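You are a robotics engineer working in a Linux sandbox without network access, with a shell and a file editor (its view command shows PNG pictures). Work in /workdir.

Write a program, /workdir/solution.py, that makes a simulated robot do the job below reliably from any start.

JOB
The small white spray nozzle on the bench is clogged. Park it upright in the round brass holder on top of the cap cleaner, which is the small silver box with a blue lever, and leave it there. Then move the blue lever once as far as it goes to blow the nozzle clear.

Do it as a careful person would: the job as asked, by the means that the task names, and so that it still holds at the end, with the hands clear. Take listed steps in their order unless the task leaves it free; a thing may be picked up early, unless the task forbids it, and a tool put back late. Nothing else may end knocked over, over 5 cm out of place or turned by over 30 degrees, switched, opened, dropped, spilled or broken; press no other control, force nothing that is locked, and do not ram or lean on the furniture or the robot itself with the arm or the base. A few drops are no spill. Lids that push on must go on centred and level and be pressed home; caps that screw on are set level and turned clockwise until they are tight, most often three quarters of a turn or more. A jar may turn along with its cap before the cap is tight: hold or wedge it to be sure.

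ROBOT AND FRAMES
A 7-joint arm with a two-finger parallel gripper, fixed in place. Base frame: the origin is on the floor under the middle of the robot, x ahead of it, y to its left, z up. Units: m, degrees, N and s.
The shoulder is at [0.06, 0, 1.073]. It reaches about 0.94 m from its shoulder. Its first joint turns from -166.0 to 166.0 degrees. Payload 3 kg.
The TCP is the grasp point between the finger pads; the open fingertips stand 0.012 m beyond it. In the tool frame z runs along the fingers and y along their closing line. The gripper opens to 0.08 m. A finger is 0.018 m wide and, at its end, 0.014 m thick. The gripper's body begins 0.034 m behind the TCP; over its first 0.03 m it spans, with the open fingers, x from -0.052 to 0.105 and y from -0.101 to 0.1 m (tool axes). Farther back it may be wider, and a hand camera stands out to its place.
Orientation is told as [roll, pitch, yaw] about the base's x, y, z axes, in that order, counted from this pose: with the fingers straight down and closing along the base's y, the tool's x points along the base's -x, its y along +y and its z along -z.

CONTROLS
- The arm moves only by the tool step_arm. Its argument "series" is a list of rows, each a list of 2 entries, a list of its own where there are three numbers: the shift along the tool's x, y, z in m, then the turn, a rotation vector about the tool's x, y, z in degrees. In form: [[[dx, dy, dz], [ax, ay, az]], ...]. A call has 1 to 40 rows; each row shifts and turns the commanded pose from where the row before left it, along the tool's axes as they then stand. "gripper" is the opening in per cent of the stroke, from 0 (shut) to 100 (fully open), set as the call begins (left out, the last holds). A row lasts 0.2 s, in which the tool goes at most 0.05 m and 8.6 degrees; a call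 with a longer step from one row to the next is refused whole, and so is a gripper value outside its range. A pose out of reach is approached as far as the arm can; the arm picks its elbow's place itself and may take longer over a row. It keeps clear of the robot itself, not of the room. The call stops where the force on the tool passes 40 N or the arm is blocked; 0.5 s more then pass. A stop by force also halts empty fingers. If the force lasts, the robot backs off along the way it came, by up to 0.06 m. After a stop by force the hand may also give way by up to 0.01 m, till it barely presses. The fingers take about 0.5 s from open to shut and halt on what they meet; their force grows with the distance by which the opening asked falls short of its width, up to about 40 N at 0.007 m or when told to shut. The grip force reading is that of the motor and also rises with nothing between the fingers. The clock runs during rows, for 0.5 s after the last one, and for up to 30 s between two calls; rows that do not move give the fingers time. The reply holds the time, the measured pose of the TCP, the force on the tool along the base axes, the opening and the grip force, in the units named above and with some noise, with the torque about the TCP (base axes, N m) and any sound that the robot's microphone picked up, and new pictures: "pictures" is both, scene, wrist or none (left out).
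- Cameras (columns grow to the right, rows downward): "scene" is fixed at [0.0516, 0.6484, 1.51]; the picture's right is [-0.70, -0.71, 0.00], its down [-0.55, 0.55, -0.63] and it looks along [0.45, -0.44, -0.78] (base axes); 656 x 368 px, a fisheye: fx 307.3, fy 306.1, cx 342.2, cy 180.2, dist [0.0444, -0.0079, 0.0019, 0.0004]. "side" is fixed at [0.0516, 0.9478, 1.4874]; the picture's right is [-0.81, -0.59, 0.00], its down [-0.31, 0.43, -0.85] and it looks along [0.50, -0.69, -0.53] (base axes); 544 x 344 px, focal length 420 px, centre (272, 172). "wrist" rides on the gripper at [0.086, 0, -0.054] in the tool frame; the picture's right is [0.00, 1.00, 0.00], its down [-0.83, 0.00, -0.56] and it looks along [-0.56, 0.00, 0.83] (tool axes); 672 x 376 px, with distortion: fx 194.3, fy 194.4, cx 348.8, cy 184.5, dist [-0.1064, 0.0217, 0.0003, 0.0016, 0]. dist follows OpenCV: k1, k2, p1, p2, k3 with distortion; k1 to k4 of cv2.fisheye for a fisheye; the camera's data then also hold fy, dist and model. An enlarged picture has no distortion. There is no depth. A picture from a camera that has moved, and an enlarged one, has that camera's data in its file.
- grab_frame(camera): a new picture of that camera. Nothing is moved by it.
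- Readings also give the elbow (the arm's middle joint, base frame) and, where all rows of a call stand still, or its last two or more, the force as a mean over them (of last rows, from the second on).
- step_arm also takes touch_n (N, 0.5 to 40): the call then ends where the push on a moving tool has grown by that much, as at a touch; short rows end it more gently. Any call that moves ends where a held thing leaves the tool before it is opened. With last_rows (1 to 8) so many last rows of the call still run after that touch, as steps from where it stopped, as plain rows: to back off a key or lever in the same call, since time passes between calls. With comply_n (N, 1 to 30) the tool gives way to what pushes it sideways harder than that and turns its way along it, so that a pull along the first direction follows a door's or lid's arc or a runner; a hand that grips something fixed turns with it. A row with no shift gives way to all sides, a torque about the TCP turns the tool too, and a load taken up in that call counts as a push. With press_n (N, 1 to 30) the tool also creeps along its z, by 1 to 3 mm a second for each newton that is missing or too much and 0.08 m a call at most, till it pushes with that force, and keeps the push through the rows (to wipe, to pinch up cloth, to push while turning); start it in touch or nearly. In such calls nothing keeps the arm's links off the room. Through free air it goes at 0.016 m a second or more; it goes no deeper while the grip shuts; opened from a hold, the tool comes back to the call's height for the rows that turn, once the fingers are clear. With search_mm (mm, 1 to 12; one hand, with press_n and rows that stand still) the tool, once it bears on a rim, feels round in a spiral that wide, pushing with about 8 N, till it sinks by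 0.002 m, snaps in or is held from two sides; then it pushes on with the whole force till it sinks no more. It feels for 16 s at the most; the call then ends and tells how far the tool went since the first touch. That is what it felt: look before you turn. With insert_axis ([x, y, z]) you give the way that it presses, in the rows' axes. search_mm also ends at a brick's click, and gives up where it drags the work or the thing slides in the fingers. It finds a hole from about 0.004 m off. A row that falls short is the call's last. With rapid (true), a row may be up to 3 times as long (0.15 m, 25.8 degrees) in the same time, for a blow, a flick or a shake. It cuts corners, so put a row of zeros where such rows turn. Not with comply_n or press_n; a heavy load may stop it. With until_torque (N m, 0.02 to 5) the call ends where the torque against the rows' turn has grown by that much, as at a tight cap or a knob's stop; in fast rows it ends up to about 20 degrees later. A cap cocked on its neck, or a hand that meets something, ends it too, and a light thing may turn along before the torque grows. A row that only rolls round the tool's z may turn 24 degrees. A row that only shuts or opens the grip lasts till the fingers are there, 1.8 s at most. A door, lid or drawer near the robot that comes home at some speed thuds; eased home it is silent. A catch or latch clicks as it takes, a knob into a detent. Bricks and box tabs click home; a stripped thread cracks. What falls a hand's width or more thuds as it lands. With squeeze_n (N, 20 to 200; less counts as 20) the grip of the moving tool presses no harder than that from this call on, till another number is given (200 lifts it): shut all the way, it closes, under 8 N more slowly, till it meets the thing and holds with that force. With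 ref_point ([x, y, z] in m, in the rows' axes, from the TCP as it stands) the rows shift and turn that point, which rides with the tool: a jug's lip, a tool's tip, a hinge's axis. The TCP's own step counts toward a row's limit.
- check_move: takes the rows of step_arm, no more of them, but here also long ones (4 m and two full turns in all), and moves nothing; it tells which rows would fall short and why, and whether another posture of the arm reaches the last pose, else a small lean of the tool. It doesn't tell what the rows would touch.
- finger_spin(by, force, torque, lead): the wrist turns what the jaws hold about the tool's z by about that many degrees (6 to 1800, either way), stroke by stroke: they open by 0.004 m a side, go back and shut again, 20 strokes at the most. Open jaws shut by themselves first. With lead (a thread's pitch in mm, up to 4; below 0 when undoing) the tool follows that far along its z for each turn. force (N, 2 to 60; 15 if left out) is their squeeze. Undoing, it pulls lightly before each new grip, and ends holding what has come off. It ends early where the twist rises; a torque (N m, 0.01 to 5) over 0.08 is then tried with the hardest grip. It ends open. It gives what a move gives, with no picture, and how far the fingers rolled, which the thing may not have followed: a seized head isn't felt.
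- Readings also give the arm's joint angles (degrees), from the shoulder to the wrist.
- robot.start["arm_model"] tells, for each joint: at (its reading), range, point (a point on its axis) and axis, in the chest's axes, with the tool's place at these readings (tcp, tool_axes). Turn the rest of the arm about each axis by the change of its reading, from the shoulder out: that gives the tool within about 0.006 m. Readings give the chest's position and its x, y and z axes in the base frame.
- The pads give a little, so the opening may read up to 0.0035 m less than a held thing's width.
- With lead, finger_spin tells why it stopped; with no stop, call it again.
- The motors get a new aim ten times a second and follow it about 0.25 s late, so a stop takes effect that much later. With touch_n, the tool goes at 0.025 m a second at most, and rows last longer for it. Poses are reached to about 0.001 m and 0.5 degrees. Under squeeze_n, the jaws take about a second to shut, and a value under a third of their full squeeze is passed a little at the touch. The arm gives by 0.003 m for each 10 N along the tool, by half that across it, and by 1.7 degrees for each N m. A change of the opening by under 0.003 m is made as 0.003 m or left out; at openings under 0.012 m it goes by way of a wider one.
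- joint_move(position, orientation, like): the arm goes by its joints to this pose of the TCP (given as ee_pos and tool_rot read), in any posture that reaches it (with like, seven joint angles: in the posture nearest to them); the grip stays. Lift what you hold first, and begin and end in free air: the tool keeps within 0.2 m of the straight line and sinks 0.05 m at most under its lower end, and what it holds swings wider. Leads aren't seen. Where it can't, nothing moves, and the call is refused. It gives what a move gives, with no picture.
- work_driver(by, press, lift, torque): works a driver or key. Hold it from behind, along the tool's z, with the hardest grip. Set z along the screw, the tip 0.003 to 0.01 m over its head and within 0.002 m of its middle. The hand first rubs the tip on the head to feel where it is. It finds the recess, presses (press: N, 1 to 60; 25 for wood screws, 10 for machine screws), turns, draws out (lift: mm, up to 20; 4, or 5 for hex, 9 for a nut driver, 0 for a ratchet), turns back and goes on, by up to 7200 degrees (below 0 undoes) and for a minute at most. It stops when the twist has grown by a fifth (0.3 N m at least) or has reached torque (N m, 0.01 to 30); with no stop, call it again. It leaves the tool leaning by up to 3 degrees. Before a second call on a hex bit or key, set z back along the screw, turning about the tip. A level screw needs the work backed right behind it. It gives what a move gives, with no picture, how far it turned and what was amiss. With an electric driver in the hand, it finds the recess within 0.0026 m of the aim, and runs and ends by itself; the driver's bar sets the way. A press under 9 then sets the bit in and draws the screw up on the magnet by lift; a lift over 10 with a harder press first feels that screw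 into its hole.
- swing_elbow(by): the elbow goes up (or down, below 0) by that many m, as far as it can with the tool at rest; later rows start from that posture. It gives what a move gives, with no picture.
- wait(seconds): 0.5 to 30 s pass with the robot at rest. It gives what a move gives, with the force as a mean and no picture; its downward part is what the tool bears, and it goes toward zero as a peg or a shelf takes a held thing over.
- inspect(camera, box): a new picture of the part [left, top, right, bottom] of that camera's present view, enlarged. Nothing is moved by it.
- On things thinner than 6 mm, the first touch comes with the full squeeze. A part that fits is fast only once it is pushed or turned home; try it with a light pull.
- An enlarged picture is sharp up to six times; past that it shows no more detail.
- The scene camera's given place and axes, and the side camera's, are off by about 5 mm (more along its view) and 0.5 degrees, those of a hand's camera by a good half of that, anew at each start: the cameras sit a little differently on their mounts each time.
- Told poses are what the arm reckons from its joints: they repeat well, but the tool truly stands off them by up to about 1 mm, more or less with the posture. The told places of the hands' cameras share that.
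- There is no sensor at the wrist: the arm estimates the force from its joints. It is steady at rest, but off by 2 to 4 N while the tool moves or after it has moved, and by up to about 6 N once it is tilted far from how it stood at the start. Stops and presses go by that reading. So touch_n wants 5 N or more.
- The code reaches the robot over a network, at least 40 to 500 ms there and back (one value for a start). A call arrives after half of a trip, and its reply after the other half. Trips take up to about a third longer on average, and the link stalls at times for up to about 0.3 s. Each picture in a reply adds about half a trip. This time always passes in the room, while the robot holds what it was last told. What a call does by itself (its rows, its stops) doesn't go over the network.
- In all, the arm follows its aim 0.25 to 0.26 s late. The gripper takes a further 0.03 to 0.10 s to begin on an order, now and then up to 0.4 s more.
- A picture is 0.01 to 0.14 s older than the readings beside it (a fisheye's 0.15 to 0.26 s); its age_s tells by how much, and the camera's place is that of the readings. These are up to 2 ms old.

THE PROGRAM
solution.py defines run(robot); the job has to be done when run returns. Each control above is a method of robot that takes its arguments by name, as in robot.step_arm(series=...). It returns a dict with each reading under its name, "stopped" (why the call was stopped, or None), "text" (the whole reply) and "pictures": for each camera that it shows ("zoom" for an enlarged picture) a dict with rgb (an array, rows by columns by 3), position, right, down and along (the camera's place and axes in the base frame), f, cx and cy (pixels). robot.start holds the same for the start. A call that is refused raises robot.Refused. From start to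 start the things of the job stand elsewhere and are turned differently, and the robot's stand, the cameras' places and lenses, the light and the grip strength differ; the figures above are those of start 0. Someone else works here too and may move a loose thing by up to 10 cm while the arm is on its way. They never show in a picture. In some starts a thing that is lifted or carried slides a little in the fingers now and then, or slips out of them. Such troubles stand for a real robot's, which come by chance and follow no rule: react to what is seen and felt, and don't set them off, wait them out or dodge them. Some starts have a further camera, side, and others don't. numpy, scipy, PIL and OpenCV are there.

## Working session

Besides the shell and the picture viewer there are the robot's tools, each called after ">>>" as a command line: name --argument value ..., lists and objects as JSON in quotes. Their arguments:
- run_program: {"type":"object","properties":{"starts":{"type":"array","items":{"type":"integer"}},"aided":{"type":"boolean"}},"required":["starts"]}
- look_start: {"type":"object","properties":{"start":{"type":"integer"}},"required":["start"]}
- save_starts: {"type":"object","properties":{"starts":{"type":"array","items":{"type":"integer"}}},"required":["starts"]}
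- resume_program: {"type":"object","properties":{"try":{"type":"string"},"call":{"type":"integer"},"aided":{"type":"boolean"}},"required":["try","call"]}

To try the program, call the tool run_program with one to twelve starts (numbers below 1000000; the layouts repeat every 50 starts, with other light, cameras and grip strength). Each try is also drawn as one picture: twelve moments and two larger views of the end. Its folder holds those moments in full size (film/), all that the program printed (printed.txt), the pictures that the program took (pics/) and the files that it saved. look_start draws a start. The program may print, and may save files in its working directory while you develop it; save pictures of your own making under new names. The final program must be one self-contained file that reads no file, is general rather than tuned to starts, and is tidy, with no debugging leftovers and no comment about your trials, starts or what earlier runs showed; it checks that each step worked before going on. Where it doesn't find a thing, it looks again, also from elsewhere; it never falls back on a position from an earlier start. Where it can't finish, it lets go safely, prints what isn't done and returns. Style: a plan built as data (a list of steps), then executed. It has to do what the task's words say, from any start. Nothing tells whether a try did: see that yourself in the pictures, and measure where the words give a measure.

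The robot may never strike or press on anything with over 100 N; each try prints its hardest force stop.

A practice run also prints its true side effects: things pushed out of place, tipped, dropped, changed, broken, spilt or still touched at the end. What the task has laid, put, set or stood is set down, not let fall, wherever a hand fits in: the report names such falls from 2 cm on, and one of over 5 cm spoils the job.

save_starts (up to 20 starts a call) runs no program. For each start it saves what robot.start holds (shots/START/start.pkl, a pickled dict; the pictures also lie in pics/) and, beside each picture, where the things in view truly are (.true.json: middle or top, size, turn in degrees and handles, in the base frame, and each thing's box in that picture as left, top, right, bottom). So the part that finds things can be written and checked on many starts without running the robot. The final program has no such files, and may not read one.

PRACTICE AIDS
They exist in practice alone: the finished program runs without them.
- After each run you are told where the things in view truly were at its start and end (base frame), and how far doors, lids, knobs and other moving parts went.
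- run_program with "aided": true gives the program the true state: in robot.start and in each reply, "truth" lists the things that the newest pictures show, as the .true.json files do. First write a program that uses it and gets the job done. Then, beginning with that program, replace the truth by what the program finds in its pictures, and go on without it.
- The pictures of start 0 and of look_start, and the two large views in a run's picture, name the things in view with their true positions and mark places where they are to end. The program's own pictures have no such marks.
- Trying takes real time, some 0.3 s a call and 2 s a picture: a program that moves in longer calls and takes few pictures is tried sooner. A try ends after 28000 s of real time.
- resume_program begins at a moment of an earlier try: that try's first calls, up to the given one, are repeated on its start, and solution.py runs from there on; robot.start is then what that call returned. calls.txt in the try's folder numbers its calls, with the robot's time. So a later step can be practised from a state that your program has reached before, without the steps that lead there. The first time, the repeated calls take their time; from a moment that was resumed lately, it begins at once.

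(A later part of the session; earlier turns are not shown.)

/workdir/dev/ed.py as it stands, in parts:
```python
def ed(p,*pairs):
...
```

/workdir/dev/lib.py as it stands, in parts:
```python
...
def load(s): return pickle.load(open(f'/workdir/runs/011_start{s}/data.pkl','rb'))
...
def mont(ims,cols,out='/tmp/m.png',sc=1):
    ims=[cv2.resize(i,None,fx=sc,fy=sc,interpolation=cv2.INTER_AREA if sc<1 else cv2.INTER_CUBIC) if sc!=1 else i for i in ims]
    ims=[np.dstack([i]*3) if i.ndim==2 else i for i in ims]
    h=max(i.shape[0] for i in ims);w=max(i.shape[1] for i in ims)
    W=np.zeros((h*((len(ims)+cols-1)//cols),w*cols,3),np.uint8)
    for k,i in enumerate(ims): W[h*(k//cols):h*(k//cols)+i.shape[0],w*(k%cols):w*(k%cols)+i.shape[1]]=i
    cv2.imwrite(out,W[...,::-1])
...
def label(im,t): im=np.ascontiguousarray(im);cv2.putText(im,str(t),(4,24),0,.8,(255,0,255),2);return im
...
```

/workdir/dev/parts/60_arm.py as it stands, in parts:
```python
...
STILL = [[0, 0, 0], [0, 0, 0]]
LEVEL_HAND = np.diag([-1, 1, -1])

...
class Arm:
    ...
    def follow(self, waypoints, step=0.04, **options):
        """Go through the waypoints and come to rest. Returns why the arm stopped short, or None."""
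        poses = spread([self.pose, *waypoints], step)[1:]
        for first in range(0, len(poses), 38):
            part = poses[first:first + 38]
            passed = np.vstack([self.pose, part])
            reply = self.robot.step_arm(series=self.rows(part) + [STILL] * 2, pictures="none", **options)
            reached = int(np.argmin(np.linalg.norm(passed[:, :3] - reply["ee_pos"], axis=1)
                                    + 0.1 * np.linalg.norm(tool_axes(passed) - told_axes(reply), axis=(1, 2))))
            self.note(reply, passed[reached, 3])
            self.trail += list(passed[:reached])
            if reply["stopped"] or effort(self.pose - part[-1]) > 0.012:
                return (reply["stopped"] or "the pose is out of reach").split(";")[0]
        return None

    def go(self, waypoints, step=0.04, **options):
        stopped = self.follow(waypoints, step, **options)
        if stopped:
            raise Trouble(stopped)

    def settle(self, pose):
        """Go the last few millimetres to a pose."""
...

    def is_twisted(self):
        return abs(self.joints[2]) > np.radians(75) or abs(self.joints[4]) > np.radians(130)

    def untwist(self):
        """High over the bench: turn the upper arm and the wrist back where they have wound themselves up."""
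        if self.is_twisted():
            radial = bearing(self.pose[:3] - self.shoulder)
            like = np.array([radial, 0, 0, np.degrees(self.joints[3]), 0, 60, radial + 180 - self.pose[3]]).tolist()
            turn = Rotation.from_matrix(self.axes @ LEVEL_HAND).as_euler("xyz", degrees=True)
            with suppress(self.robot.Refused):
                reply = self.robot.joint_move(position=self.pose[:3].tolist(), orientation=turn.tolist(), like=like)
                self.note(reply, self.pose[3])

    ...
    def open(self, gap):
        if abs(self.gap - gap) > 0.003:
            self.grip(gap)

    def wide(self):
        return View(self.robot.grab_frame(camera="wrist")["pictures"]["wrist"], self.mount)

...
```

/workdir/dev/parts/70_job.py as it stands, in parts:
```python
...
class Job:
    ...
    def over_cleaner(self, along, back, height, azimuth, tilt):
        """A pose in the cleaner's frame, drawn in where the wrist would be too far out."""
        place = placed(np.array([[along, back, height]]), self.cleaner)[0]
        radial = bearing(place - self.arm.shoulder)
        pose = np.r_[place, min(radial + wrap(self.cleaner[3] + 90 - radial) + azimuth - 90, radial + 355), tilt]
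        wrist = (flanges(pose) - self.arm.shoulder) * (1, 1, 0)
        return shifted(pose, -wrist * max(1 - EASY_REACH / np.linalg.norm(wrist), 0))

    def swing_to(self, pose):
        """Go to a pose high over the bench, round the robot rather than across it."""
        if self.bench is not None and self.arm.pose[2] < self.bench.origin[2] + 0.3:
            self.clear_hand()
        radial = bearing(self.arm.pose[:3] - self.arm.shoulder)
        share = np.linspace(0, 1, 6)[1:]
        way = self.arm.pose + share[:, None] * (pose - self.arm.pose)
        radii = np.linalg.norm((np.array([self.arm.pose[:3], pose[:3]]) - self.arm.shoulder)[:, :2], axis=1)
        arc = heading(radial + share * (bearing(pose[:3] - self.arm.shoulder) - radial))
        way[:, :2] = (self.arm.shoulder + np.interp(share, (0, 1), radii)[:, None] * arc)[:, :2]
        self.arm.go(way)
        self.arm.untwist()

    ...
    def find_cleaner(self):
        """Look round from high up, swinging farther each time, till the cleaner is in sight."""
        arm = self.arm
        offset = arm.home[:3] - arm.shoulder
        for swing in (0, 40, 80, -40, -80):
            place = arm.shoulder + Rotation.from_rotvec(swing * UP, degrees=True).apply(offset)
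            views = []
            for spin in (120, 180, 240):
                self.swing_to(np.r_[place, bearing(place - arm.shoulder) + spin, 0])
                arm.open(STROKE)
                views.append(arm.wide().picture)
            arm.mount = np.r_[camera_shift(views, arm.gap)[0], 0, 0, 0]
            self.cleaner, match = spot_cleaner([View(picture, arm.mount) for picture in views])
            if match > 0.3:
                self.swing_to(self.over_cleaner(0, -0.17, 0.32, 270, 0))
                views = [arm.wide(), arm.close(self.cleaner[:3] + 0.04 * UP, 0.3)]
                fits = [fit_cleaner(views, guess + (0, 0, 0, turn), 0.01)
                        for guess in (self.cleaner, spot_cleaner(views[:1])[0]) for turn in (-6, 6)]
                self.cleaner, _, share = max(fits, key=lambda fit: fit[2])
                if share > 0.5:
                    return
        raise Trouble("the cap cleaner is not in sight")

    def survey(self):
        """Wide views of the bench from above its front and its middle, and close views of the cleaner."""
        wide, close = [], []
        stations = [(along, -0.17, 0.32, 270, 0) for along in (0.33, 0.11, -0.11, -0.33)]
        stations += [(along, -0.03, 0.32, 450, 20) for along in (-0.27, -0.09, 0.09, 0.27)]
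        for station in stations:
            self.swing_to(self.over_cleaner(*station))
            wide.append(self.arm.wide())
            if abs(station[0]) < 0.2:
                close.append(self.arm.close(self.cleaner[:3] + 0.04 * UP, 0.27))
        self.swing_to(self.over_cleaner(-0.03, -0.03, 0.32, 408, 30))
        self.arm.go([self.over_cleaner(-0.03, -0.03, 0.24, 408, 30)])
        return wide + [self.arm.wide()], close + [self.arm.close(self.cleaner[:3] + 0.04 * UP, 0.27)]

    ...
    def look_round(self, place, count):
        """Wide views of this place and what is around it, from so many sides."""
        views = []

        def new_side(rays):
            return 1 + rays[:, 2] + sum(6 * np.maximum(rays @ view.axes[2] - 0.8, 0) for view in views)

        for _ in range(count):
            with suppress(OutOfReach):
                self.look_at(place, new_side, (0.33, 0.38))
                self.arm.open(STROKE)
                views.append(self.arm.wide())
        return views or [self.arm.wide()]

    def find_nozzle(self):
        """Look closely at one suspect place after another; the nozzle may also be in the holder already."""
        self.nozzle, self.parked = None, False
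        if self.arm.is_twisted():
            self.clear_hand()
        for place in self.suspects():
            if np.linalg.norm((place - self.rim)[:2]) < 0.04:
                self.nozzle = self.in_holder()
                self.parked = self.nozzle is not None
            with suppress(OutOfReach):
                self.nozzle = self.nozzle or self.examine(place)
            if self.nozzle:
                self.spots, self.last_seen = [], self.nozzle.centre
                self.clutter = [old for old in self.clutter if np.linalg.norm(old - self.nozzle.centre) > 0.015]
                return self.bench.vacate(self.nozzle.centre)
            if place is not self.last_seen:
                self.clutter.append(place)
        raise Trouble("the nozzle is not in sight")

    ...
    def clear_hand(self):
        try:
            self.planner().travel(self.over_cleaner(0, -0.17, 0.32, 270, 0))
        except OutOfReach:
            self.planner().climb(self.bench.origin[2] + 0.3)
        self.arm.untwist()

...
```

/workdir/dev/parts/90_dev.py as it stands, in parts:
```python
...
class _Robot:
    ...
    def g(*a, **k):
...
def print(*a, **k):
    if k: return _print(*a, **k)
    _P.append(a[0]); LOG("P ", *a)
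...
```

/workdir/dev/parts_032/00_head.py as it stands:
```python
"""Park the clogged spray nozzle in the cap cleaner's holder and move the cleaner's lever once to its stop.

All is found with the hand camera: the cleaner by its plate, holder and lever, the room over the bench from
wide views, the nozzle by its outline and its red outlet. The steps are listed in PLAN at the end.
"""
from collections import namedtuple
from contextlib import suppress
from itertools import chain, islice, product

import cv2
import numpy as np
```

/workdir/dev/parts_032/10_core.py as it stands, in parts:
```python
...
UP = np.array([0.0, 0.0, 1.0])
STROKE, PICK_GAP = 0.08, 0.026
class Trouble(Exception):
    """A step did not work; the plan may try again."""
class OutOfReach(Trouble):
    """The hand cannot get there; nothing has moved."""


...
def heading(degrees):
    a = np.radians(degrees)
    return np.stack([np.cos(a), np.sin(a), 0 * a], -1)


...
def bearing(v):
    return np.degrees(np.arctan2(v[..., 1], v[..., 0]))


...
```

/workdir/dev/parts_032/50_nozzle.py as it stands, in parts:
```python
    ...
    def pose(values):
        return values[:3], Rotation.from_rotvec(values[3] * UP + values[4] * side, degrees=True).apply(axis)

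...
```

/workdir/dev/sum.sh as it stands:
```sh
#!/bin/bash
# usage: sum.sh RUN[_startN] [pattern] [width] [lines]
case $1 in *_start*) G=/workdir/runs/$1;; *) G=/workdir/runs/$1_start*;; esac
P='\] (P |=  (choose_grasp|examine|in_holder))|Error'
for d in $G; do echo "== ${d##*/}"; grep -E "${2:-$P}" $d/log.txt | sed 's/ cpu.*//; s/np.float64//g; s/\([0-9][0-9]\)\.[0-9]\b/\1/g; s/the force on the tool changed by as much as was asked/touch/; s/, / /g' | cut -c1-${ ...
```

```bash
cd /workdir; python3 - <<'E'
import json,glob,pickle,numpy as np,os
for s in sorted(map(int,os.listdir('shots')),key=lambda s:(s%50,s)):
    T={}
    for x in glob.glob(f'shots/{s}/pics/*.true.json'):
        T.update({t['name']:t for t in json.load(open(x))['things']})
    st=pickle.load(open(f'shots/{s}/start.pkl','rb'))
    sp=T['cap cleaner spigot'];p=np.array(sp['top'])-[.06,0,0];e=np.array(st['ee_pos'])-[.06,0,0]
    b=lambda p:np.degrees(np.arctan2(p[1],p[0]))
    if s>49 or s in(47,49,28,17,9,5,0,1,2): print(s,'cl r %.2f b %4d'%(np.hypot(*p[:2]),b(p)),'home r %.2f b %4d z %.2f'%(np.hypot(*e[:2]),b(e),e[2]),'cams',[np.round(st['pictures'][c]['position'],2).tolist() for c in('scene','side') if c in st['pictures']])
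print(st.keys()); print(st['text'][:1500]); print(st['arm_model'].keys())
E
grep -l "robot's body" runs/*/log.txt | head -20; grep -h "robot's body" runs/0[23]*/log.txt | cut -c1-200 | head -10; for d in runs/0[23]*; do [ -f $d/log.txt ] && grep -m1 "call 1 " $d/log.txt | python3 -c "
import sys,re,math
l=sys.stdin.read();g=re.findall(r'\[([^\]]*)\]',l)
if g:
  x,y,z=map(float,g[1].split(','));print('${d##*start}:%d/%.2f/%.2f'%(math.degrees(math.atan2(y,x-.06)),math.hypot(x-.06,y),z),end=' ')"; done
```

```text
0 cl r 0.68 b   63 home r 0.39 b   12 z 1.26 cams [[0.05, 0.65, 1.51], [0.05, 0.95, 1.49]]
1 cl r 0.59 b   66 home r 0.48 b   70 z 1.22 cams [[0.22, -0.65, 1.67], [0.54, 0.01, 1.62]]
2 cl r 0.62 b   60 home r 0.44 b   31 z 1.27 cams [[0.05, 0.65, 1.67], [-0.12, 0.67, 1.65]]
5 cl r 0.65 b   65 home r 0.45 b   27 z 1.22 cams [[0.22, 0.65, 1.67], [-0.24, 0.67, 1.62]]
9 cl r 0.65 b   15 home r 0.35 b   53 z 1.24 cams [[0.05, -0.5, 1.51], [0.14, 0.82, 1.58]]
17 cl r 0.60 b  -37 home r 0.33 b  -23 z 1.22 cams [[0.4, -0.5, 1.67], [-0.22, -0.38, 1.6]]
28 cl r 0.67 b  -62 home r 0.56 b -103 z 1.29 cams [[0.4, -0.5, 1.67], [0.61, -0.82, 1.7]]
47 cl r 0.75 b   88 home r 0.35 b   41 z 1.26 cams [[0.22, -0.5, 1.67], [0.72, 0.48, 1.71]]
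97 cl r 0.75 b   88 home r 0.41 b  106 z 1.23 cams [[0.4, 0.65, 1.51], [0.48, 0.77, 1.72]]
147 cl r 0.75 b   88 home r 0.45 b   97 z 1.27 cams [[0.22, -0.65, 1.67], [-0.33, 0.93, 1.61]]
197 cl r 0.75 b   88 home r 0.42 b  106 z 1.22 cams [[0.4, -0.65, 1.51], [-0.54, 0.5, 1.55]]
247 cl r 0.75 b   88 home r 0.42 b   63 z 1.26 cams [[0.05, 0.5, 1.51], [-0.78, 0.4, 1.64]]
297 cl r 0.75 b   88 home r 0.50 b   65 z 1.28 cams [[0.05, 0.65, 1.51], [-0.72, 0.69, 1.75]]
347 cl r 0.75 b   88 home r 0.51 b   61 z 1.23 cams [[0.05, 0.5, 1.51], [-0.3, 1.22, 1.86]]
397 cl r 0.75 b   88 home r 0.45 b  130 z 1.28 cams [[0.4, 0.65, 1.67], [-0.68, 0.46, 1.53]]
447 cl r 0.75 b   88 home r 0.35 b   58 z 1.21 cams [[0.4, 0.65, 1.51], [-0.39, 1.19, 1.8]]
497 cl r 0.75 b   88 home r 0.58 b  111 z 1.28 cams [[0.05, 0.5, 1.51], [-0.4, 1.02, 1.49]]
547 cl r 0.75 b   88 home r 0.49 b   43 z 1.20 cams [[0.4, 0.5, 1.51], [-0.32, 0.84, 1.57]]
49 cl r 0.69 b  -85 home r 0.51 b  -84 z 1.23 cams [[0.4, 0.5, 1.51], [0.47, -0.12, 1.51]]
dict_keys(['stopped', 'text', 'time_s', 'ee_pos', 'tool_rot', 'wrist_force', 'torque', 'finger_gap', 'grip_force', 'joint angles', 'elbow', 'chest position', 'chest axes', 'pictures', 'arm_model'])
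time_s: 0.0
ee_pos: [0.1068, -0.5089, 1.227]
tool_rot: [0.1, 0.0, 0.1]
wrist_force: [0.0, 0.0, 0.0]
torque: [0.0, 0.0, 0.0]
finger_gap: 0.0799
grip_force: 0.1
joint angles: [-81.6, -9.0, -2.9, 105.8, -0.5, 83.2, -84.5]
elbow: [0.0609, -0.0319, 1.3982]
chest position: [0.0001, -0.0001, 1.0731]
chest axes: [[1.0, 0.0004, 0.0], [-0.0004, 1.0, 0.0], [0.0, 0.0, 1.0]]
dict_keys(['at', 'range', 'point', 'axis', 'slides', 'tcp', 'tool_axes'])
runs/017_start7/log.txt
runs/024_start153/log.txt
runs/035_start97/log.txt
[1128.6]    chk would fall short: row 4, 5 (row 4: the arm would meet the robot's body; short by 0.031 m and 9.0 degrees; another posture of the arm reaches the last pose)
[1128.6]    chk would fall short: row 4, 5 (row 4: the arm would meet the robot's body; short by 0.023 m and 8.0 degrees; another posture of the arm reaches the last pose)
[1128.6]    chk would fall short: row 5, 6 (row 5: the arm would meet the robot's body; short by 0.042 m and 11.0 degrees; another posture of the arm reaches the last pose)
[1128.6]    chk would fall short: row 5, 6 (row 5: the arm would meet the robot's body; short by 0.042 m and 11.0 degrees; another posture of the arm reaches the last pose)
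[1128.6]    chk would fall short: row 5, 6 (row 5: the arm would meet the robot's body; short by 0.042 m and 11.0 degrees; another posture of the arm reaches the last pose)
[1128.6]    chk would fall short: row 5, 6 (row 5: the arm would meet the robot's body; short by 0.042 m and 11.0 degrees; another posture of the arm reaches the last pose)
[1128.6]    chk would fall short: row 5, 6 (row 5: the arm would meet the robot's body; short by 0.042 m and 11.0 degrees; another posture of the arm reaches the last pose)
[1128.6]    chk would fall short: row 6, 7, 8 (row 6: the arm would meet the robot's body; short by 0.042 m and 11.0 degrees; another posture of the arm reaches the last pose)
[1128.6]    chk would fall short: row 5, 6 (row 5: the arm would meet the robot's body; short by 0.084 m and 19.0 degrees; another posture of the arm reaches the last pose)
[   8.1]    call 5 12 {} [-0.0559, 0.3933, 1.2258] [-0.1, -0.1, 119.4] F [-2.1, -0.3, -1.8] gap 0.08 [90.3, -27.6, 12.6, 122.9, 5.7, 84.0, -18.5]  out of reach, approached as far as the arm can: row 3
100:101/0.49/1.21 102:106/0.47/1.26 103:95/0.49/1.29 104:70/0.46/1.23 105:74/0.47/1.26 106:56/0.50/1.26 108:20/0.39/1.22 109:21/0.45/1.30 110:62/0.39/1.25 112:86/0.50/1.23 113:16/0.46/1.20 114:-14/0.50/1.22 115:45/0.36/1.29 116:75/0.43/1.29 117:-29/0.44/1.27 120:57/0.45/1.21 121:-25/0.41/1.24 123:24/0.43/1.22 124:91/0.38/1.22 125:67/0.36/1.29 127:30/0.48/1.24 130:69/0.51/1.29 131:35/0.43/1.25 132:66/0.51/1.28 101:84/0.40/1.23 107:107/0.48/1.24 118:32/0.36/1.26 128:-94/0.38/1.23 129:27/0.34/1.22 133:30/0.49/1.24 134:27/0.42/1.25 135:29/0.38/1.27 136:104/0.49/1.27 137:28/0.44/1.30 138:40/0.49/1.30 139:-23/0.48/1.31 136:104/0.49/1.27 155:68/0.41/1.21 157:75/0.54/1.24 158:60/0.38/1.25 159:46/0.50/1.30 164:4/0.37/1.28 178:-100/0.48/1.28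 179:41/0.44/1.25 182:89/0.48/1.21 183:80/0.42/1.25 184:100/0.38/1.21 186:66/0.38/1.23 153:96/0.51/1.27 167:-85/0.38/1.24 170:15/0.33/1.22 180:55/0.50/1.23 153:96/0.51/1.27 167:-85/0.38/1.24 170:15/0.33/1.22 180:55/0.50/1.23 153:96/0.51/1.27 167:-85/0.38/1.24 171:39/0.49/1.29 188:6/0.50/1.22 203:52/0.35/1.29 217:-58/0.51/1.22 171:39/0.49/1.29 188:6/0.50/1.22 217:-58/0.51/1.22 121:-25/0.41/1.24 204:113/0.51/1.25 207:102/0.57/1.28 221:-39/0.44/1.21 228:-34/0.41/1.21 235:-12/0.42/1.30 188:6/0.50/1.22 211:97/0.50/1.22 229:71/0.46/1.29 235:-12/0.42/1.30 238:18/0.36/1.25 285:52/0.41/1.28 304:75/0.45/1.29 305:28/0.43/1.30 307:36/0.44/1.23 312:53/0.50/1.22 318:100/0.49/1.27 319:91/0.41/1.28 321:8/0.36/1.21 326:-17/0.45/1.30 328:-37/0.44/1.21 329:29/0.34/1.22 335:42/0.43/1.23 338:9/0.37/1.26 47:41/0.35/1.26 48:99/0.39/1.25 148:93/0.48/1.29 47:41/0.35/1.26 79:63/0.49/1.29 97:106/0.41/1.23 98:26/0.45/1.20 
```

```bash
cd /workdir/dev; cat > t_pole.py <<'E'
from lib import *
def fray(p,uv):
    K=np.array([[p['f'],0,p['cx']],[0,p.get('fy',p['f']),p['cy']],[0,0,1]]);x=cv2.fisheye.undistortPoints(np.array([[uv]],float),K,np.array(p['dist'],float))[0,0]
    return np.r_[x,1]@np.array([p['right'],p['down'],p['along']])
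p=pickle.load(open('/workdir/shots/97/start.pkl','rb'))['pictures']['scene']
for uv in((446,131),(368,110)):
    r=fray(p,uv);print(p['position']+r*(.74-p['position'][2])/r[2])
ims=[]
for s in(47,97,147,247,397,497,49,28,0):
    st=pickle.load(open(f'/workdir/shots/{s}/start.pkl','rb'))
    ims.append(label(np.asarray(st['pictures']['side']['rgb'],np.uint8),s))
mont(ims,3)
E
python3 t_pole.py
```

```text
[-0.1602  0.1664  0.74  ]
[ 0.0521 -0.0096  0.74  ]
```

View /tmp/m.png

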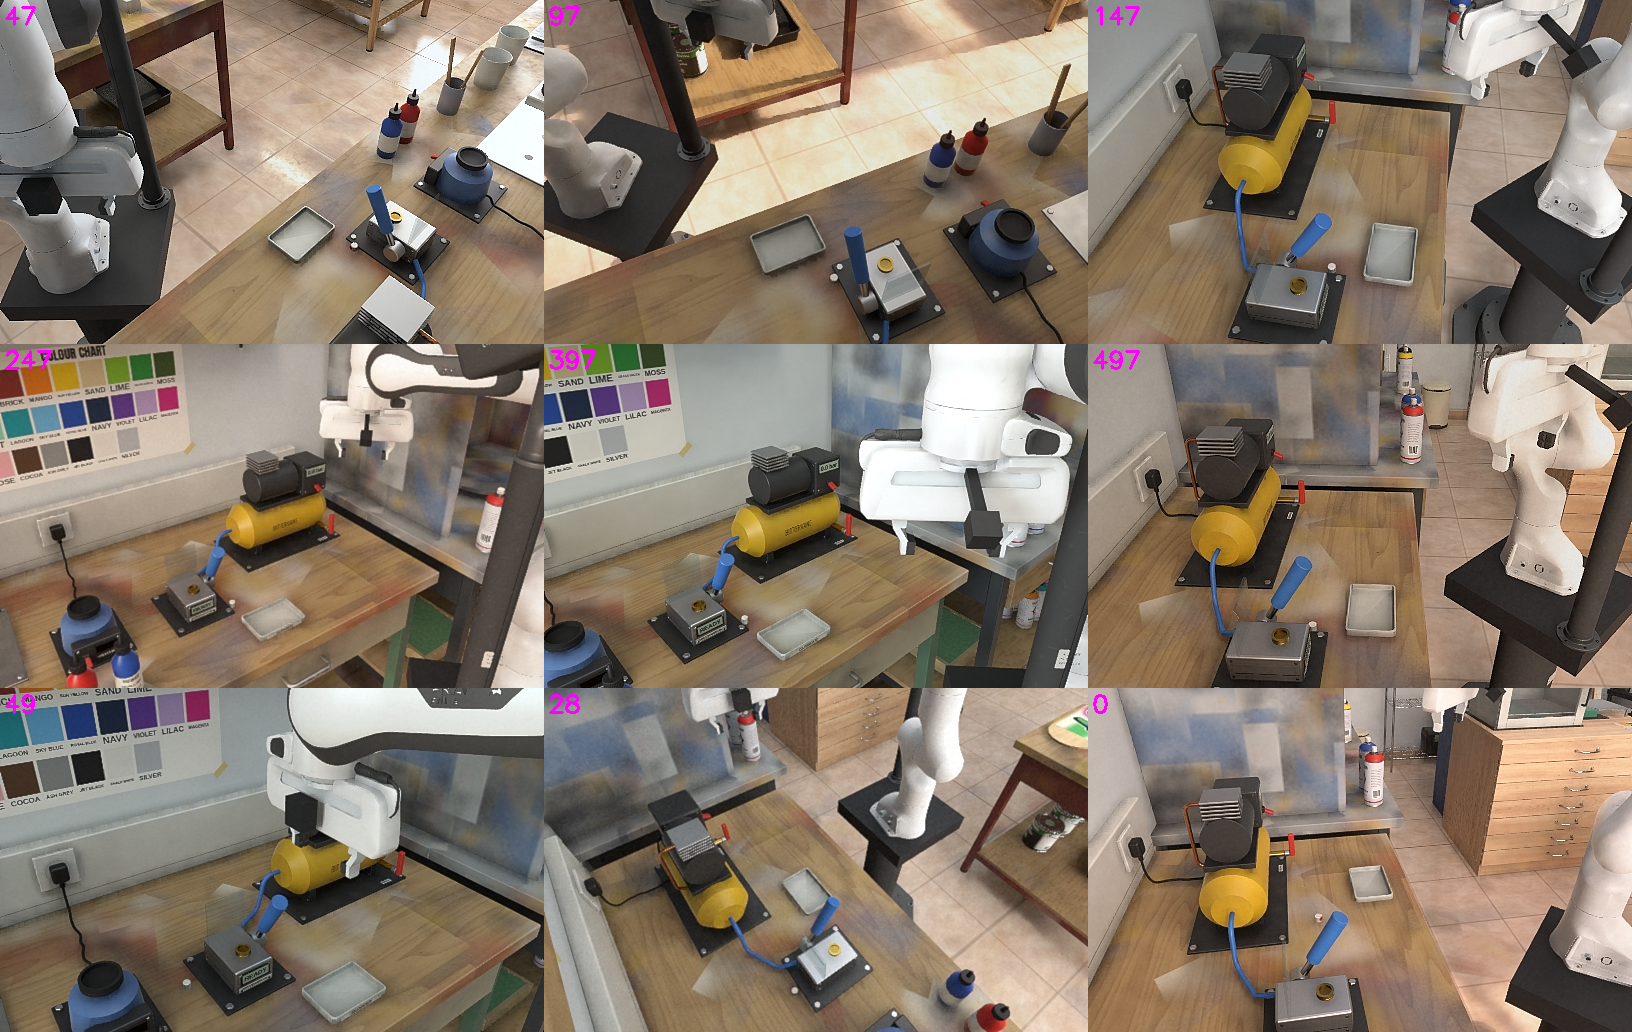

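```bash
cd /workdir; grep -E "swing|clear_hand|> (survey|measure|look_round|find_nozzle|drag|take)" runs/035_start148/log.txt | cut -c1-200 | head -30; grep " call " runs/035_start148/log.txt | python3 -c "
import sys,re
for i,l in enumerate(sys.stdin):
    g=re.findall(r'\[([^\]]*)\]',l)
    if i<34: print(g[0],[round(float(x)) for x in g[4].split(',')],round(float(g[2].split(',')[2])),end=' | ' if i%2==0 else '\n')"
```

```text
[  15.0] > survey
[  46.3] > measure_holder
[  62.4] > find_nozzle
[  62.4] > clear_hand
[  73.7]    swing swing_elbow 0.03215869970768799 [0.1587, 0.6707, 1.0144] [-0.4, 17.9, 29.9] [-82.2, -37.3, 151.7, 75.4, 28.5, 85.9, 36.8] 
[  80.7] > look_round
[ 112.3]    swing swing_elbow 0.043444015127867414 [0.1778, 0.6513, 1.1265] [-0.1, 17.8, 150.2] [-67.1, -28.7, 141.7, 77.0, 0.3, 85.1, -72.9] 
[ 116.1] > drag
[ 150.3] > find_nozzle
[ 150.3] > clear_hand
[ 180.7] > take
[ 218.6] > find_nozzle
[ 218.6] > clear_hand
[ 237.2] > take
[ 310.8] > clear_hand
[ 320.3]    swing joint_move None [0.2831, 0.383, 1.2012] [-0.4, -0.3, 44.8] [57.8, -21.4, 1.9, 121.9, 0.2, 79.2, 14.6] 
   2.0 [52, -14, 34, 98, 8, 94, 53] 33 |    5.1 [59, -14, 29, 99, 7, 93, -6] 93
   8.2 [64, -13, 25, 98, 5, 93, -65] 154 |   15.0 [42, -20, 16, 123, 6, 76, 16] 40
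  19.2 [26, -15, -7, 116, -2, 79, -25] 45 |   22.3 [37, -25, 7, 124, 3, 80, -2] 45
  25.6 [44, -16, 24, 115, 7, 80, 21] 45 |   28.9 [57, 13, 40, 86, -8, 84, 52] 45
  35.1 [34, 21, 58, 86, -34, 70, -128] -135 |   37.2 [7, -8, 57, 110, 0, 55, -161] -135
  39.5 [2, -15, 42, 117, 11, 54, -182] -138 |   41.8 [-6, -9, 34, 114, 5, 54, -178] -155
  44.9 [-8, -16, 68, 112, -13, 58, -117] -177 |   46.3 [-14, -13, 76, 120, -18, 49, -110] -177
  60.0 [-14, -13, 76, 120, -18, 49, -110] -177 |   62.4 [-43, -20, 104, 127, -20, 33, -100] -179
  67.8 [-2, -36, 48, 121, 26, 86, -8] 45 |   72.2 [-66, -48, 123, 74, 48, 94, 28] 30
  80.7 [-69, -35, 140, 86, 24, 68, -143] -150 |   86.7 [-28, -15, 114, 110, -22, 47, -108] -150
  88.9 [-28, -15, 114, 110, -22, 47, -108] -150 |   94.0 [-40, 19, 117, 131, -14, 45, -20] 105
  98.2 [-43, -24, 124, 92, 20, 75, 63] 15 |  106.4 [-89, -55, 146, 33, 28, 96, -167] -120
 110.7 [-49, -45, 108, 76, 25, 89, -86] 150 |  116.1 [-45, -5, 127, 110, 4, 68, 5] 75
 129.2 [-45, -5, 127, 110, 4, 68, 5] 75 |  135.3 [-66, -32, 140, 94, 24, 64, -160] -132
 138.9 [-65, -38, 141, 96, 28, 56, -174] -120 |  140.1 [-65, -38, 141, 96, 28, 56, -174] -120
 141.3 [-65, -38, 141, 96, 28, 56, -174] -120 |  144.8 [-65, -39, 142, 97, 29, 54, -174] -120
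 148.0 [-64, -40, 142, 95, 29, 55, -172] -120 |  150.3 [-63, -38, 141, 94, 28, 57, -171] -120
```

```bash
cd /workdir/dev; cat parts/20_calib.py; python3 - <<'E'
from ed import ed
ed('60_arm.py',
'''        if stopped:
            raise Trouble(stopped)

    def settle''','''        if stopped:
            raise (OutOfReach if stopped == TOO_FAR else Trouble)(stopped)

    def settle''',
'''or "the pose is out of reach")''','''or TOO_FAR)''',
'''LEVEL_HAND = np''','''TOO_FAR = "the pose is out of reach"
LEVEL_HAND = np''',
('''    def is_twisted(self):''','''            radial = bearing(self.pose[:3]'''),
'''    def is_twisted(self, beyond=75):
        return abs(self.joints[2]) > np.radians(beyond) or abs(self.joints[4]) > np.radians(130)

    def untwist(self, beyond=75):
        """High over the bench: turn the upper arm and the wrist back where they have wound themselves up."""
        if self.is_twisted(beyond):
''')
ed('00_head.py','"""The hand cannot get there; nothing has moved."""','"""The hand cannot get there; it has met nothing."""') if 'nothing has moved' in open('parts/00_head.py').read() else ed('10_core.py','"""The hand cannot get there; nothing has moved."""','"""The hand cannot get there; it has met nothing."""')
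ed('70_job.py',
'''        """Go to a pose high over the bench, round the robot rather than across it."""''',
'''        """Go to a pose high over the bench, or as near as the arm can, round the robot rather than across it."""''',
'''        self.arm.go(way)
''','''        with suppress(OutOfReach):
            self.arm.go(way)
''',
('''        """Look round from high up''','''                arm.open(STROKE)
                views.append(arm.wide().picture)'''),
'''        """Look round from high up, well away from the robot's own stand and swinging farther each time, till the
        cleaner is in sight."""
        arm = self.arm
        offset = arm.home[:3] - arm.shoulder
        for radial in np.clip(bearing(offset) + (0, 40, 80, -40, -80), -90, 90):
            place = arm.shoulder + max(np.hypot(*offset[:2]), 0.42) * heading(radial) + offset[2] * UP
            views = []
            for spin in (120, 180, 240):
                self.swing_to(np.r_[place, radial + spin, 0])
''',
'''        self.arm.go([self.over_cleaner(-0.03, -0.03, 0.24, 408, 30)])
''','''        self.swing_to(self.over_cleaner(-0.03, -0.03, 0.24, 408, 30))
''',
'''        if self.arm.is_twisted():
            self.clear_hand()
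''','''        if self.arm.is_twisted():
            self.clear_hand()
            self.arm.untwist(30)
''')
E
grep -n "bearing(offset) + (0" parts/70_job.py
```

```text
# ---------------------------------------------------------------- the hand camera's true place

PAD_TIP, PAD_BACK, PAD_THICK = 0.0094, -0.0054, 0.0084


def camera_shift(pictures, gap):
    """Where the camera really sits, from the black pads on the open white fingers, and the match."""
    seam, t = gap / 2 + PAD_THICK, np.linspace(0.1, 0.9, 8)[:, None]
    lines = [((0.009, seam, PAD_BACK), (0.009, seam, PAD_TIP), (0, 1, 0)),
             ((0.009, seam - 0.0012, PAD_BACK), (-0.005, seam - 0.0012, PAD_BACK), (0, 0.7, -0.7)),
             ((0.009, seam - 0.007, PAD_TIP), (0.009, seam, PAD_TIP), (0, 0, 1))]
    points = np.vstack([(a + t * np.subtract(b, a)) * (1, side, 1) for side in (-1, 1) for a, b, _ in lines])
    light = np.vstack([np.tile(n, (len(t), 1)) * (1, side, 1) for side in (-1, 1) for _, _, n in lines])
    views = [View(picture) for picture in pictures]
    for view in views:
        view.eye, view.axes = CAMERA_EYE, CAMERA_AXES

    def matcher(width):
        images = [view.logs(0.6 * width * view.scale(points[0])).mean(-1) for view in views]

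        def score(shifts):
            at = points - (shifts @ CAMERA_AXES)[:, None]
            return np.mean([np.tanh(1.5 * (sample(image, view.project(at + width * light))
                                           - sample(image, view.project(at - width * light)))).mean(1)
                            for view, image in zip(views, images)], 0)
        return score

    shift, _ = search_grid(matcher(0.001), np.zeros(3), (0.009, 0.009, 0.013), (19, 19, 15), 1)
    return search_grid(matcher(0.0003), shift, (0.0015, 0.0015, 0.003), (11, 11, 11), 2)
74:        for radial in np.clip(bearing(offset) + (0, 40, 80, -40, -80), -90, 90):
```

```bash
cd /workdir/dev; python3 - <<'E'
from ed import ed
ed('70_job.py','''        self.swing_to(self.over_cleaner(-0.03, -0.03, 0.24, 408, 30))
''','''        with suppress(OutOfReach):
            self.arm.go([self.over_cleaner(-0.03, -0.03, 0.24, 408, 30)])
''')
E
./build.sh
```

```text
1720 /workdir/solution.py
```

>>> run_program --starts '[97,397,497,447,99,78]'

```text
start 97: the program ran to its end; ended at 264 s after 133 calls; force stops 0; side effects: none; picture: runs/037_start97/film.png
truly, at the start (base frame, m): clogged nozzle middle [0.118, 0.665, 0.887], turned 13.0 degrees; cap cleaner spigot top [0.085, 0.75, 0.944], turned -135.0 degrees; cap cleaner air lever middle [0.129, 0.715, 0.977], turned to -0.0 degrees (shut 0.0, open 35.0); clogged caps dish middle [0.081, 0.555, 0.888], turned -45.0 degrees
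truly, at the end (base frame, m): clogged nozzle middle [0.084, 0.749, 0.951], turned 0.0 degrees; cap cleaner spigot top [0.085, 0.75, 0.944], turned -135.0 degrees; cap cleaner air lever middle [0.129, 0.715, 0.977], turned to -0.0 degrees (shut 0.0, open 35.0); ink bottle cap middle [-0.184, 0.792, 1.021], turned -45.0 degrees; clogged caps dish middle [0.081, 0.555, 0.888], turned -45.0 degrees; ink bottle middle [-0.184, 0.792, 0.947], turned -45.0 degrees; ink bottle cap middle [-0.241, 0.848, 1.021], turned -45.0 degrees; ink mixer cup middle [-0.057, 0.948, 0.975], slid to -0.0 (shut 0.0, open 0.005); ink bottle middle [-0.241, 0.848, 0.947], turned -45.0 degrees; ink mixer switch middle [-0.141, 0.906, 0.906], turned to -0.0 degrees (shut 0.0, open 50.0)
truly, parts that move: cap cleaner air lever turns from 0 (shut) to 35 (open) degrees: -0 at the start, -0 to 35 on the way, -0 at the end; compressor switch turns from 0 (shut) to 50 (open) degrees: -0 at the start, -0 to -0 on the way, -0 at the end; ink mixer cup slides from 0 (shut) to 5 (open) mm: -0 at the start, -0 to -0 on the way, -0 at the end; ink mixer switch turns from 0 (shut) to 50 (open) degrees: -0 at the start, -0 to -0 on the way, -0 at the end; compressor drain valve turns from 0 (shut) to 90 (open) degrees: 0 at the start, 0 to 0 on the way, 0 at the end; right aerosol bench drawer slides from 0 (shut) to 360 (open) mm: 0 at the start, 0 to 0 on the way, 0 at the end
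263.7 0 s been moved once to its stop.

start 397: the program ran to its end; ended at 107 s after 183 calls; force stops 0; side effects: none; picture: runs/037_start397/film.png
truly, at the start (base frame, m): clogged nozzle middle [0.118, 0.665, 0.887], turned 13.0 degrees; cap cleaner spigot top [0.085, 0.75, 0.944], turned -135.0 degrees; cap cleaner air lever middle [0.129, 0.715, 0.977], turned to -0.0 degrees (shut 0.0, open 35.0)
truly, at the end (base frame, m): clogged nozzle middle [0.118, 0.665, 0.887], turned 13.0 degrees; cap cleaner spigot top [0.085, 0.75, 0.944], turned -135.0 degrees; cap cleaner air lever middle [0.129, 0.715, 0.977], turned to -0.0 degrees (shut 0.0, open 35.0)
truly, parts that move: cap cleaner air lever turns from 0 (shut) to 35 (open) degrees: -0 at the start, -0 to -0 on the way, -0 at the end
106.7 4 e holder; take the hand clear.

start 497: the program ran to its end; ended at 230 s after 124 calls; force stops 0; side effects: none; picture: runs/037_start497/film.png
truly, at the start (base frame, m): clogged nozzle middle [0.118, 0.665, 0.887], turned 13.0 degrees; cap cleaner spigot top [0.085, 0.75, 0.944], turned -135.0 degrees; cap cleaner air lever middle [0.129, 0.715, 0.977], turned to -0.0 degrees (shut 0.0, open 35.0); ink bottle cap middle [-0.184, 0.792, 1.021], turned -45.0 degrees; ink bottle cap middle [-0.241, 0.848, 1.021], turned -45.0 degrees; ink bottle middle [-0.184, 0.792, 0.947], turned -45.0 degrees
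truly, at the end (base frame, m): clogged nozzle middle [0.084, 0.751, 0.951], turned -55.0 degrees; cap cleaner spigot top [0.085, 0.75, 0.944], turned -135.0 degrees; cap cleaner air lever middle [0.129, 0.715, 0.977], turned to -0.0 degrees (shut 0.0, open 35.0); ink bottle cap middle [-0.184, 0.792, 1.021], turned -45.0 degrees; clogged caps dish middle [0.081, 0.555, 0.888], turned -45.0 degrees; ink bottle middle [-0.184, 0.792, 0.947], turned -45.0 degrees; ink bottle cap middle [-0.241, 0.848, 1.021], turned -45.0 degrees; ink mixer cup middle [-0.057, 0.948, 0.975], slid to -0.0 (shut 0.0, open 0.005); ink bottle middle [-0.241, 0.848, 0.947], turned -45.0 degrees; ink mixer switch middle [-0.141, 0.906, 0.906], turned to -0.0 degrees (shut 0.0, open 50.0)
truly, parts that move: cap cleaner air lever turns from 0 (shut) to 35 (open) degrees: -0 at the start, -0 to 35 on the way, -0 at the end; ink mixer cup slides from 0 (shut) to 5 (open) mm: -0 at the start, -0 to -0 on the way, -0 at the end; ink mixer switch turns from 0 (shut) to 50 (open) degrees: -0 at the start, -0 to -0 on the way, -0 at the end; compressor switch turns from 0 (shut) to 50 (open) degrees: -0 at the start, -0 to -0 on the way, -0 at the end; compressor drain valve turns from 0 (shut) to 90 (open) degrees: 0 at the start, 0 to 0 on the way, 0 at the end; right aerosol bench drawer slides from 0 (shut) to 360 (open) mm: 0 at the start, 0 to 0 on the way, 0 at the end
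230.3 0 s been moved once to its stop.

start 447: the program ran to its end; ended at 249 s after 127 calls; force stops 0; side effects: none; picture: runs/037_start447/film.png
truly, at the start (base frame, m): clogged nozzle middle [0.118, 0.665, 0.887], turned 13.0 degrees; cap cleaner spigot top [0.085, 0.75, 0.944], turned -135.0 degrees; cap cleaner air lever middle [0.129, 0.715, 0.977], turned to -0.0 degrees (shut 0.0, open 35.0); compressor switch middle [0.464, 0.492, 1.059], turned to -0.0 degrees (shut 0.0, open 50.0); compressor drain valve middle [0.448, 0.448, 0.949], turned to 0.0 degrees (shut 0.0, open 90.0); red spray paint nozzle middle [0.509, -0.014, 1.068], slid to -0.0 (shut 0.0, open 0.003); clogged caps dish middle [0.081, 0.555, 0.888], turned -45.0 degrees
truly, at the end (base frame, m): clogged nozzle middle [0.084, 0.75, 0.951], turned -15.0 degrees; cap cleaner spigot top [0.085, 0.75, 0.944], turned -135.0 degrees; cap cleaner air lever middle [0.129, 0.715, 0.977], turned to -0.0 degrees (shut 0.0, open 35.0); ink bottle cap middle [-0.184, 0.792, 1.021], turned -45.0 degrees; clogged caps dish middle [0.081, 0.555, 0.888], turned -45.0 degrees; ink bottle middle [-0.184, 0.792, 0.947], turned -45.0 degrees; ink bottle cap middle [-0.24, 0.849, 1.021], turned -45.0 degrees; ink mixer cup middle [-0.057, 0.948, 0.975], slid to -0.0 (shut 0.0, open 0.005); ink bottle middle [-0.24, 0.849, 0.947], turned -45.0 degrees; ink mixer switch middle [-0.14, 0.906, 0.906], turned to -0.0 degrees (shut 0.0, open 50.0)
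truly, parts that move: cap cleaner air lever turns from 0 (shut) to 35 (open) degrees: -0 at the start, -0 to 35 on the way, -0 at the end; compressor switch turns from 0 (shut) to 50 (open) degrees: -0 at the start, -0 to -0 on the way, -0 at the end; compressor drain valve turns from 0 (shut) to 90 (open) degrees: 0 at the start, 0 to 0 on the way, 0 at the end; red spray paint nozzle slides from 0 (shut) to 3 (open) mm: -0 at the start, -0 to -0 on the way, -0 at the end; ink mixer cup slides from 0 (shut) to 5 (open) mm: -0 at the start, -0 to -0 on the way, -0 at the end; ink mixer switch turns from 0 (shut) to 50 (open) degrees: -0 at the start, -0 to -0 on the way, -0 at the end; right aerosol bench drawer slides from 0 (shut) to 360 (open) mm: 0 at the start, 0 to 0 on the way, 0 at the end
248.9 0 s been moved once to its stop.

start 99: the program ran to its end; ended at 248 s after 127 calls; force stops 0; side effects: none; picture: runs/037_start99/film.png
truly, at the start (base frame, m): clogged nozzle middle [0.219, -0.727, 0.887], turned -17.0 degrees; cap cleaner spigot top [0.12, -0.69, 0.944], turned 90.0 degrees; cap cleaner air lever middle [0.064, -0.697, 0.977], turned to -0.0 degrees (shut 0.0, open 35.0); ink bottle cap middle [0.34, -0.53, 1.021], turned -180.0 degrees; ink bottle cap middle [0.42, -0.53, 1.021], turned 180.0 degrees; ink bottle middle [0.34, -0.53, 0.947], turned -180.0 degrees; ink bottle middle [0.42, -0.53, 0.947], turned 180.0 degrees; ink mixer switch middle [0.39, -0.641, 0.906], turned to -0.0 degrees (shut 0.0, open 50.0)
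truly, at the end (base frame, m): clogged nozzle middle [0.121, -0.69, 0.951], turned -47.0 degrees; cap cleaner spigot top [0.12, -0.69, 0.944], turned 90.0 degrees; cap cleaner air lever middle [0.064, -0.697, 0.977], turned to -0.0 degrees (shut 0.0, open 35.0); ink bottle cap middle [0.34, -0.53, 1.021], turned -180.0 degrees; clogged caps dish middle [-0.004, -0.55, 0.888], turned -180.0 degrees; ink bottle middle [0.34, -0.53, 0.947], turned -180.0 degrees; ink bottle cap middle [0.42, -0.53, 1.021], turned 180.0 degrees; ink mixer cup middle [0.36, -0.73, 0.975], slid to -0.0 (shut 0.0, open 0.005); ink bottle middle [0.42, -0.53, 0.947], turned 180.0 degrees; ink mixer switch middle [0.39, -0.641, 0.906], turned to -0.0 degrees (shut 0.0, open 50.0)
truly, parts that move: cap cleaner air lever turns from 0 (shut) to 35 (open) degrees: -0 at the start, -0 to 35 on the way, -0 at the end; ink mixer switch turns from 0 (shut) to 50 (open) degrees: -0 at the start, -0 to -0 on the way, -0 at the end; ink mixer cup slides from 0 (shut) to 5 (open) mm: -0 at the start, -0 to -0 on the way, -0 at the end; compressor switch turns from 0 (shut) to 50 (open) degrees: -0 at the start, -0 to -0 on the way, -0 at the end; compressor drain valve turns from 0 (shut) to 90 (open) degrees: 0 at the start, 0 to 0 on the way, 0 at the end; black tint pump slides from 0 (shut) to 13 (open) mm: -0 at the start, -0 to -0 on the way, -0 at the end; blue tint pump slides from 0 (shut) to 13 (open) mm: -0 at the start, -0 to -0 on the way, -0 at the end; right aerosol bench drawer slides from 0 (shut) to 360 (open) mm: 0 at the start, 0 to 0 on the way, 0 at the end
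247.8 0 s been moved once to its stop.

start 78: the program ran to its end; ended at 347 s after 155 calls; force stops 0; side effects: none; picture: runs/037_start78/film.png
truly, at the start (base frame, m): clogged nozzle middle [0.379, -0.708, 0.887], turned -47.0 degrees; cap cleaner spigot top [0.37, -0.59, 0.944], turned 90.0 degrees; cap cleaner air lever middle [0.314, -0.597, 0.977], turned to -0.0 degrees (shut 0.0, open 35.0); compressor switch middle [-0.08, -0.676, 1.059], turned to -0.0 degrees (shut 0.0, open 50.0); compressor drain valve middle [-0.1, -0.633, 0.949], turned to 0.0 degrees (shut 0.0, open 90.0)
truly, at the end (base frame, m): clogged nozzle middle [0.37, -0.588, 0.951], turned -27.0 degrees; cap cleaner spigot top [0.37, -0.59, 0.944], turned 90.0 degrees; cap cleaner air lever middle [0.314, -0.597, 0.977], turned to -0.0 degrees (shut 0.0, open 35.0); ink bottle cap middle [0.59, -0.43, 1.021], turned -180.0 degrees; ink bottle middle [0.59, -0.43, 0.947], turned -180.0 degrees; ink bottle cap middle [0.67, -0.43, 1.021], turned -180.0 degrees; ink mixer cup middle [0.61, -0.63, 0.975], slid to -0.0 (shut 0.0, open 0.005); clogged caps dish middle [0.17, -0.531, 0.888], turned -180.0 degrees; ink bottle middle [0.67, -0.43, 0.947], turned -180.0 degrees; ink mixer switch middle [0.64, -0.541, 0.906], turned to -0.0 degrees (shut 0.0, open 50.0)
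truly, parts that move: cap cleaner air lever turns from 0 (shut) to 35 (open) degrees: -0 at the start, -0 to 35 on the way, -0 at the end; compressor switch turns from 0 (shut) to 50 (open) degrees: -0 at the start, -0 to -0 on the way, -0 at the end; compressor drain valve turns from 0 (shut) to 90 (open) degrees: 0 at the start, 0 to 0 on the way, 0 at the end; ink mixer cup slides from 0 (shut) to 5 (open) mm: -0 at the start, -0 to -0 on the way, -0 at the end; ink mixer switch turns from 0 (shut) to 50 (open) degrees: -0 at the start, -0 to -0 on the way, -0 at the end; black tint pump slides from 0 (shut) to 13 (open) mm: -0 at the start, -0 to -0 on the way, -0 at the end
346.8 1 s been moved once to its stop.
```

```bash
cd /workdir; cut -c1-300 runs/037_start397/log.txt | grep -v " pic " | head -14; dev/sum.sh 037 '\] P '
```

```text
[   0.0] > find_cleaner
[   2.7]    call 1 12 {} [-0.1105, 0.4121, 1.2822] [0.1, 0.0, 12.8] F [-0.3, -0.6, 1.1] gap 0.0799 [-3.0, -75.9, 43.1, 100.5, 61.0, 130.7, 46.6]  out of reach, approached as far as the arm can: row 5 (row 5: the arm would meet the robot's body; short by 0.02 m and 2.0 degrees)
[   3.7]    call 3 12 {} [-0.1114, 0.412, 1.2823] [0.1, 0.1, 12.9] F [-0.9, -0.5, -0.2] gap 0.0799 [-3.1, -76.0, 43.0, 100.5, 61.1, 130.8, 46.5]  out of reach, approached as far as the arm can: row 1 (row 1: the arm would meet the robot's body; short by 0.017 m and 8.0 degrees)
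[   4.6]    call 5 22 {} [-0.1064, 0.4136, 1.2823] [0.1, 0.1, 16.9] F [-0.1, 0.4, -0.1] gap 0.0799 [-4.4, -76.6, 42.6, 100.5, 61.6, 131.5, 41.4]  out of reach, approached as far as the arm can: row 1 (row 1: the arm would meet the robot's body; short by 0.004 m and 3.0 degrees)
[   4.6] =  camera_shift (array([0.0012, 0.0038, 0.0073]), 0.5294492244720459) cpu 0.3
[   4.6] =  spot_cleaner (array([  0.1001,   0.7675,   0.8485, 315.125 ]), 1.6611290585258622) cpu 2.6
[   8.4]    call 7 12 {} [-0.1054, 0.4188, 1.2798] [0.1, 0.0, 17.8] F [0.4, 0.1, -1.1] gap 0.0799 [-4.6, -76.4, 43.2, 100.3, 61.9, 130.9, 40.8]  out of reach, approached as far as the arm can: row 1 (row 1: the arm would meet the robot's body; short by 0.019 m and 2.0 degrees)
[   8.4] =  spot_cleaner (array([  0.1011,   0.767 ,   0.8465, 315.125 ]), 0.5206275979323829) cpu 0.5
[   8.4] =  fit_cleaner (array([  0.0871,   0.7471,   0.879 , 314.6977]), array([0.0041, 0.0094, 0.0064]), np.float64(0.5534566598909872)) cpu 0.2
[   8.4] =  fit_cleaner (array([  0.0871,   0.7472,   0.8789, 314.7544]), array([0.0045, 0.0093, 0.0063]), np.float64(0.5652188251783818)) cpu 0.2
[   8.4] =  fit_cleaner (array([  0.0871,   0.7473,   0.8788, 314.7548]), array([0.0049, 0.0085, 0.0058]), np.float64(0.55972745337604)) cpu 0.2
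[   8.4] =  fit_cleaner (array([  0.0872,   0.7474,   0.8787, 314.7554]), array([0.0037, 0.0088, 0.006 ]), np.float64(0.5569767483222632)) cpu 0.2
[   8.4] > map_bench
[   8.4] > survey
== 037_start397
[  32] P  Could not measure the holder: there is no free way.
[  44] P  Could not measure the holder: there is no free way.
[  66] P  Could not measure the holder: there is no free way.
[  88] P  Could not measure the holder: there is no free way.
[ 106] P  Not done: map the bench; measure the holder; find the nozzle; stand the nozzle where it can be taken; pick up the nozzle; park the nozzle in
== 037_start447
[ 248] P  The nozzle stands in the holder and the lever has been moved once to its stop.
== 037_start497
[ 230] P  The nozzle stands in the holder and the lever has been moved once to its stop.
== 037_start78
[ 253] P  Could not pick up the nozzle: stopped in row 6: the held thing left the tool.
[ 346] P  The nozzle stands in the holder and the lever has been moved once to its stop.
== 037_start97
[ 263] P  The nozzle stands in the holder and the lever has been moved once to its stop.
== 037_start99
[ 247] P  The nozzle stands in the holder and the lever has been moved once to its stop.
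```

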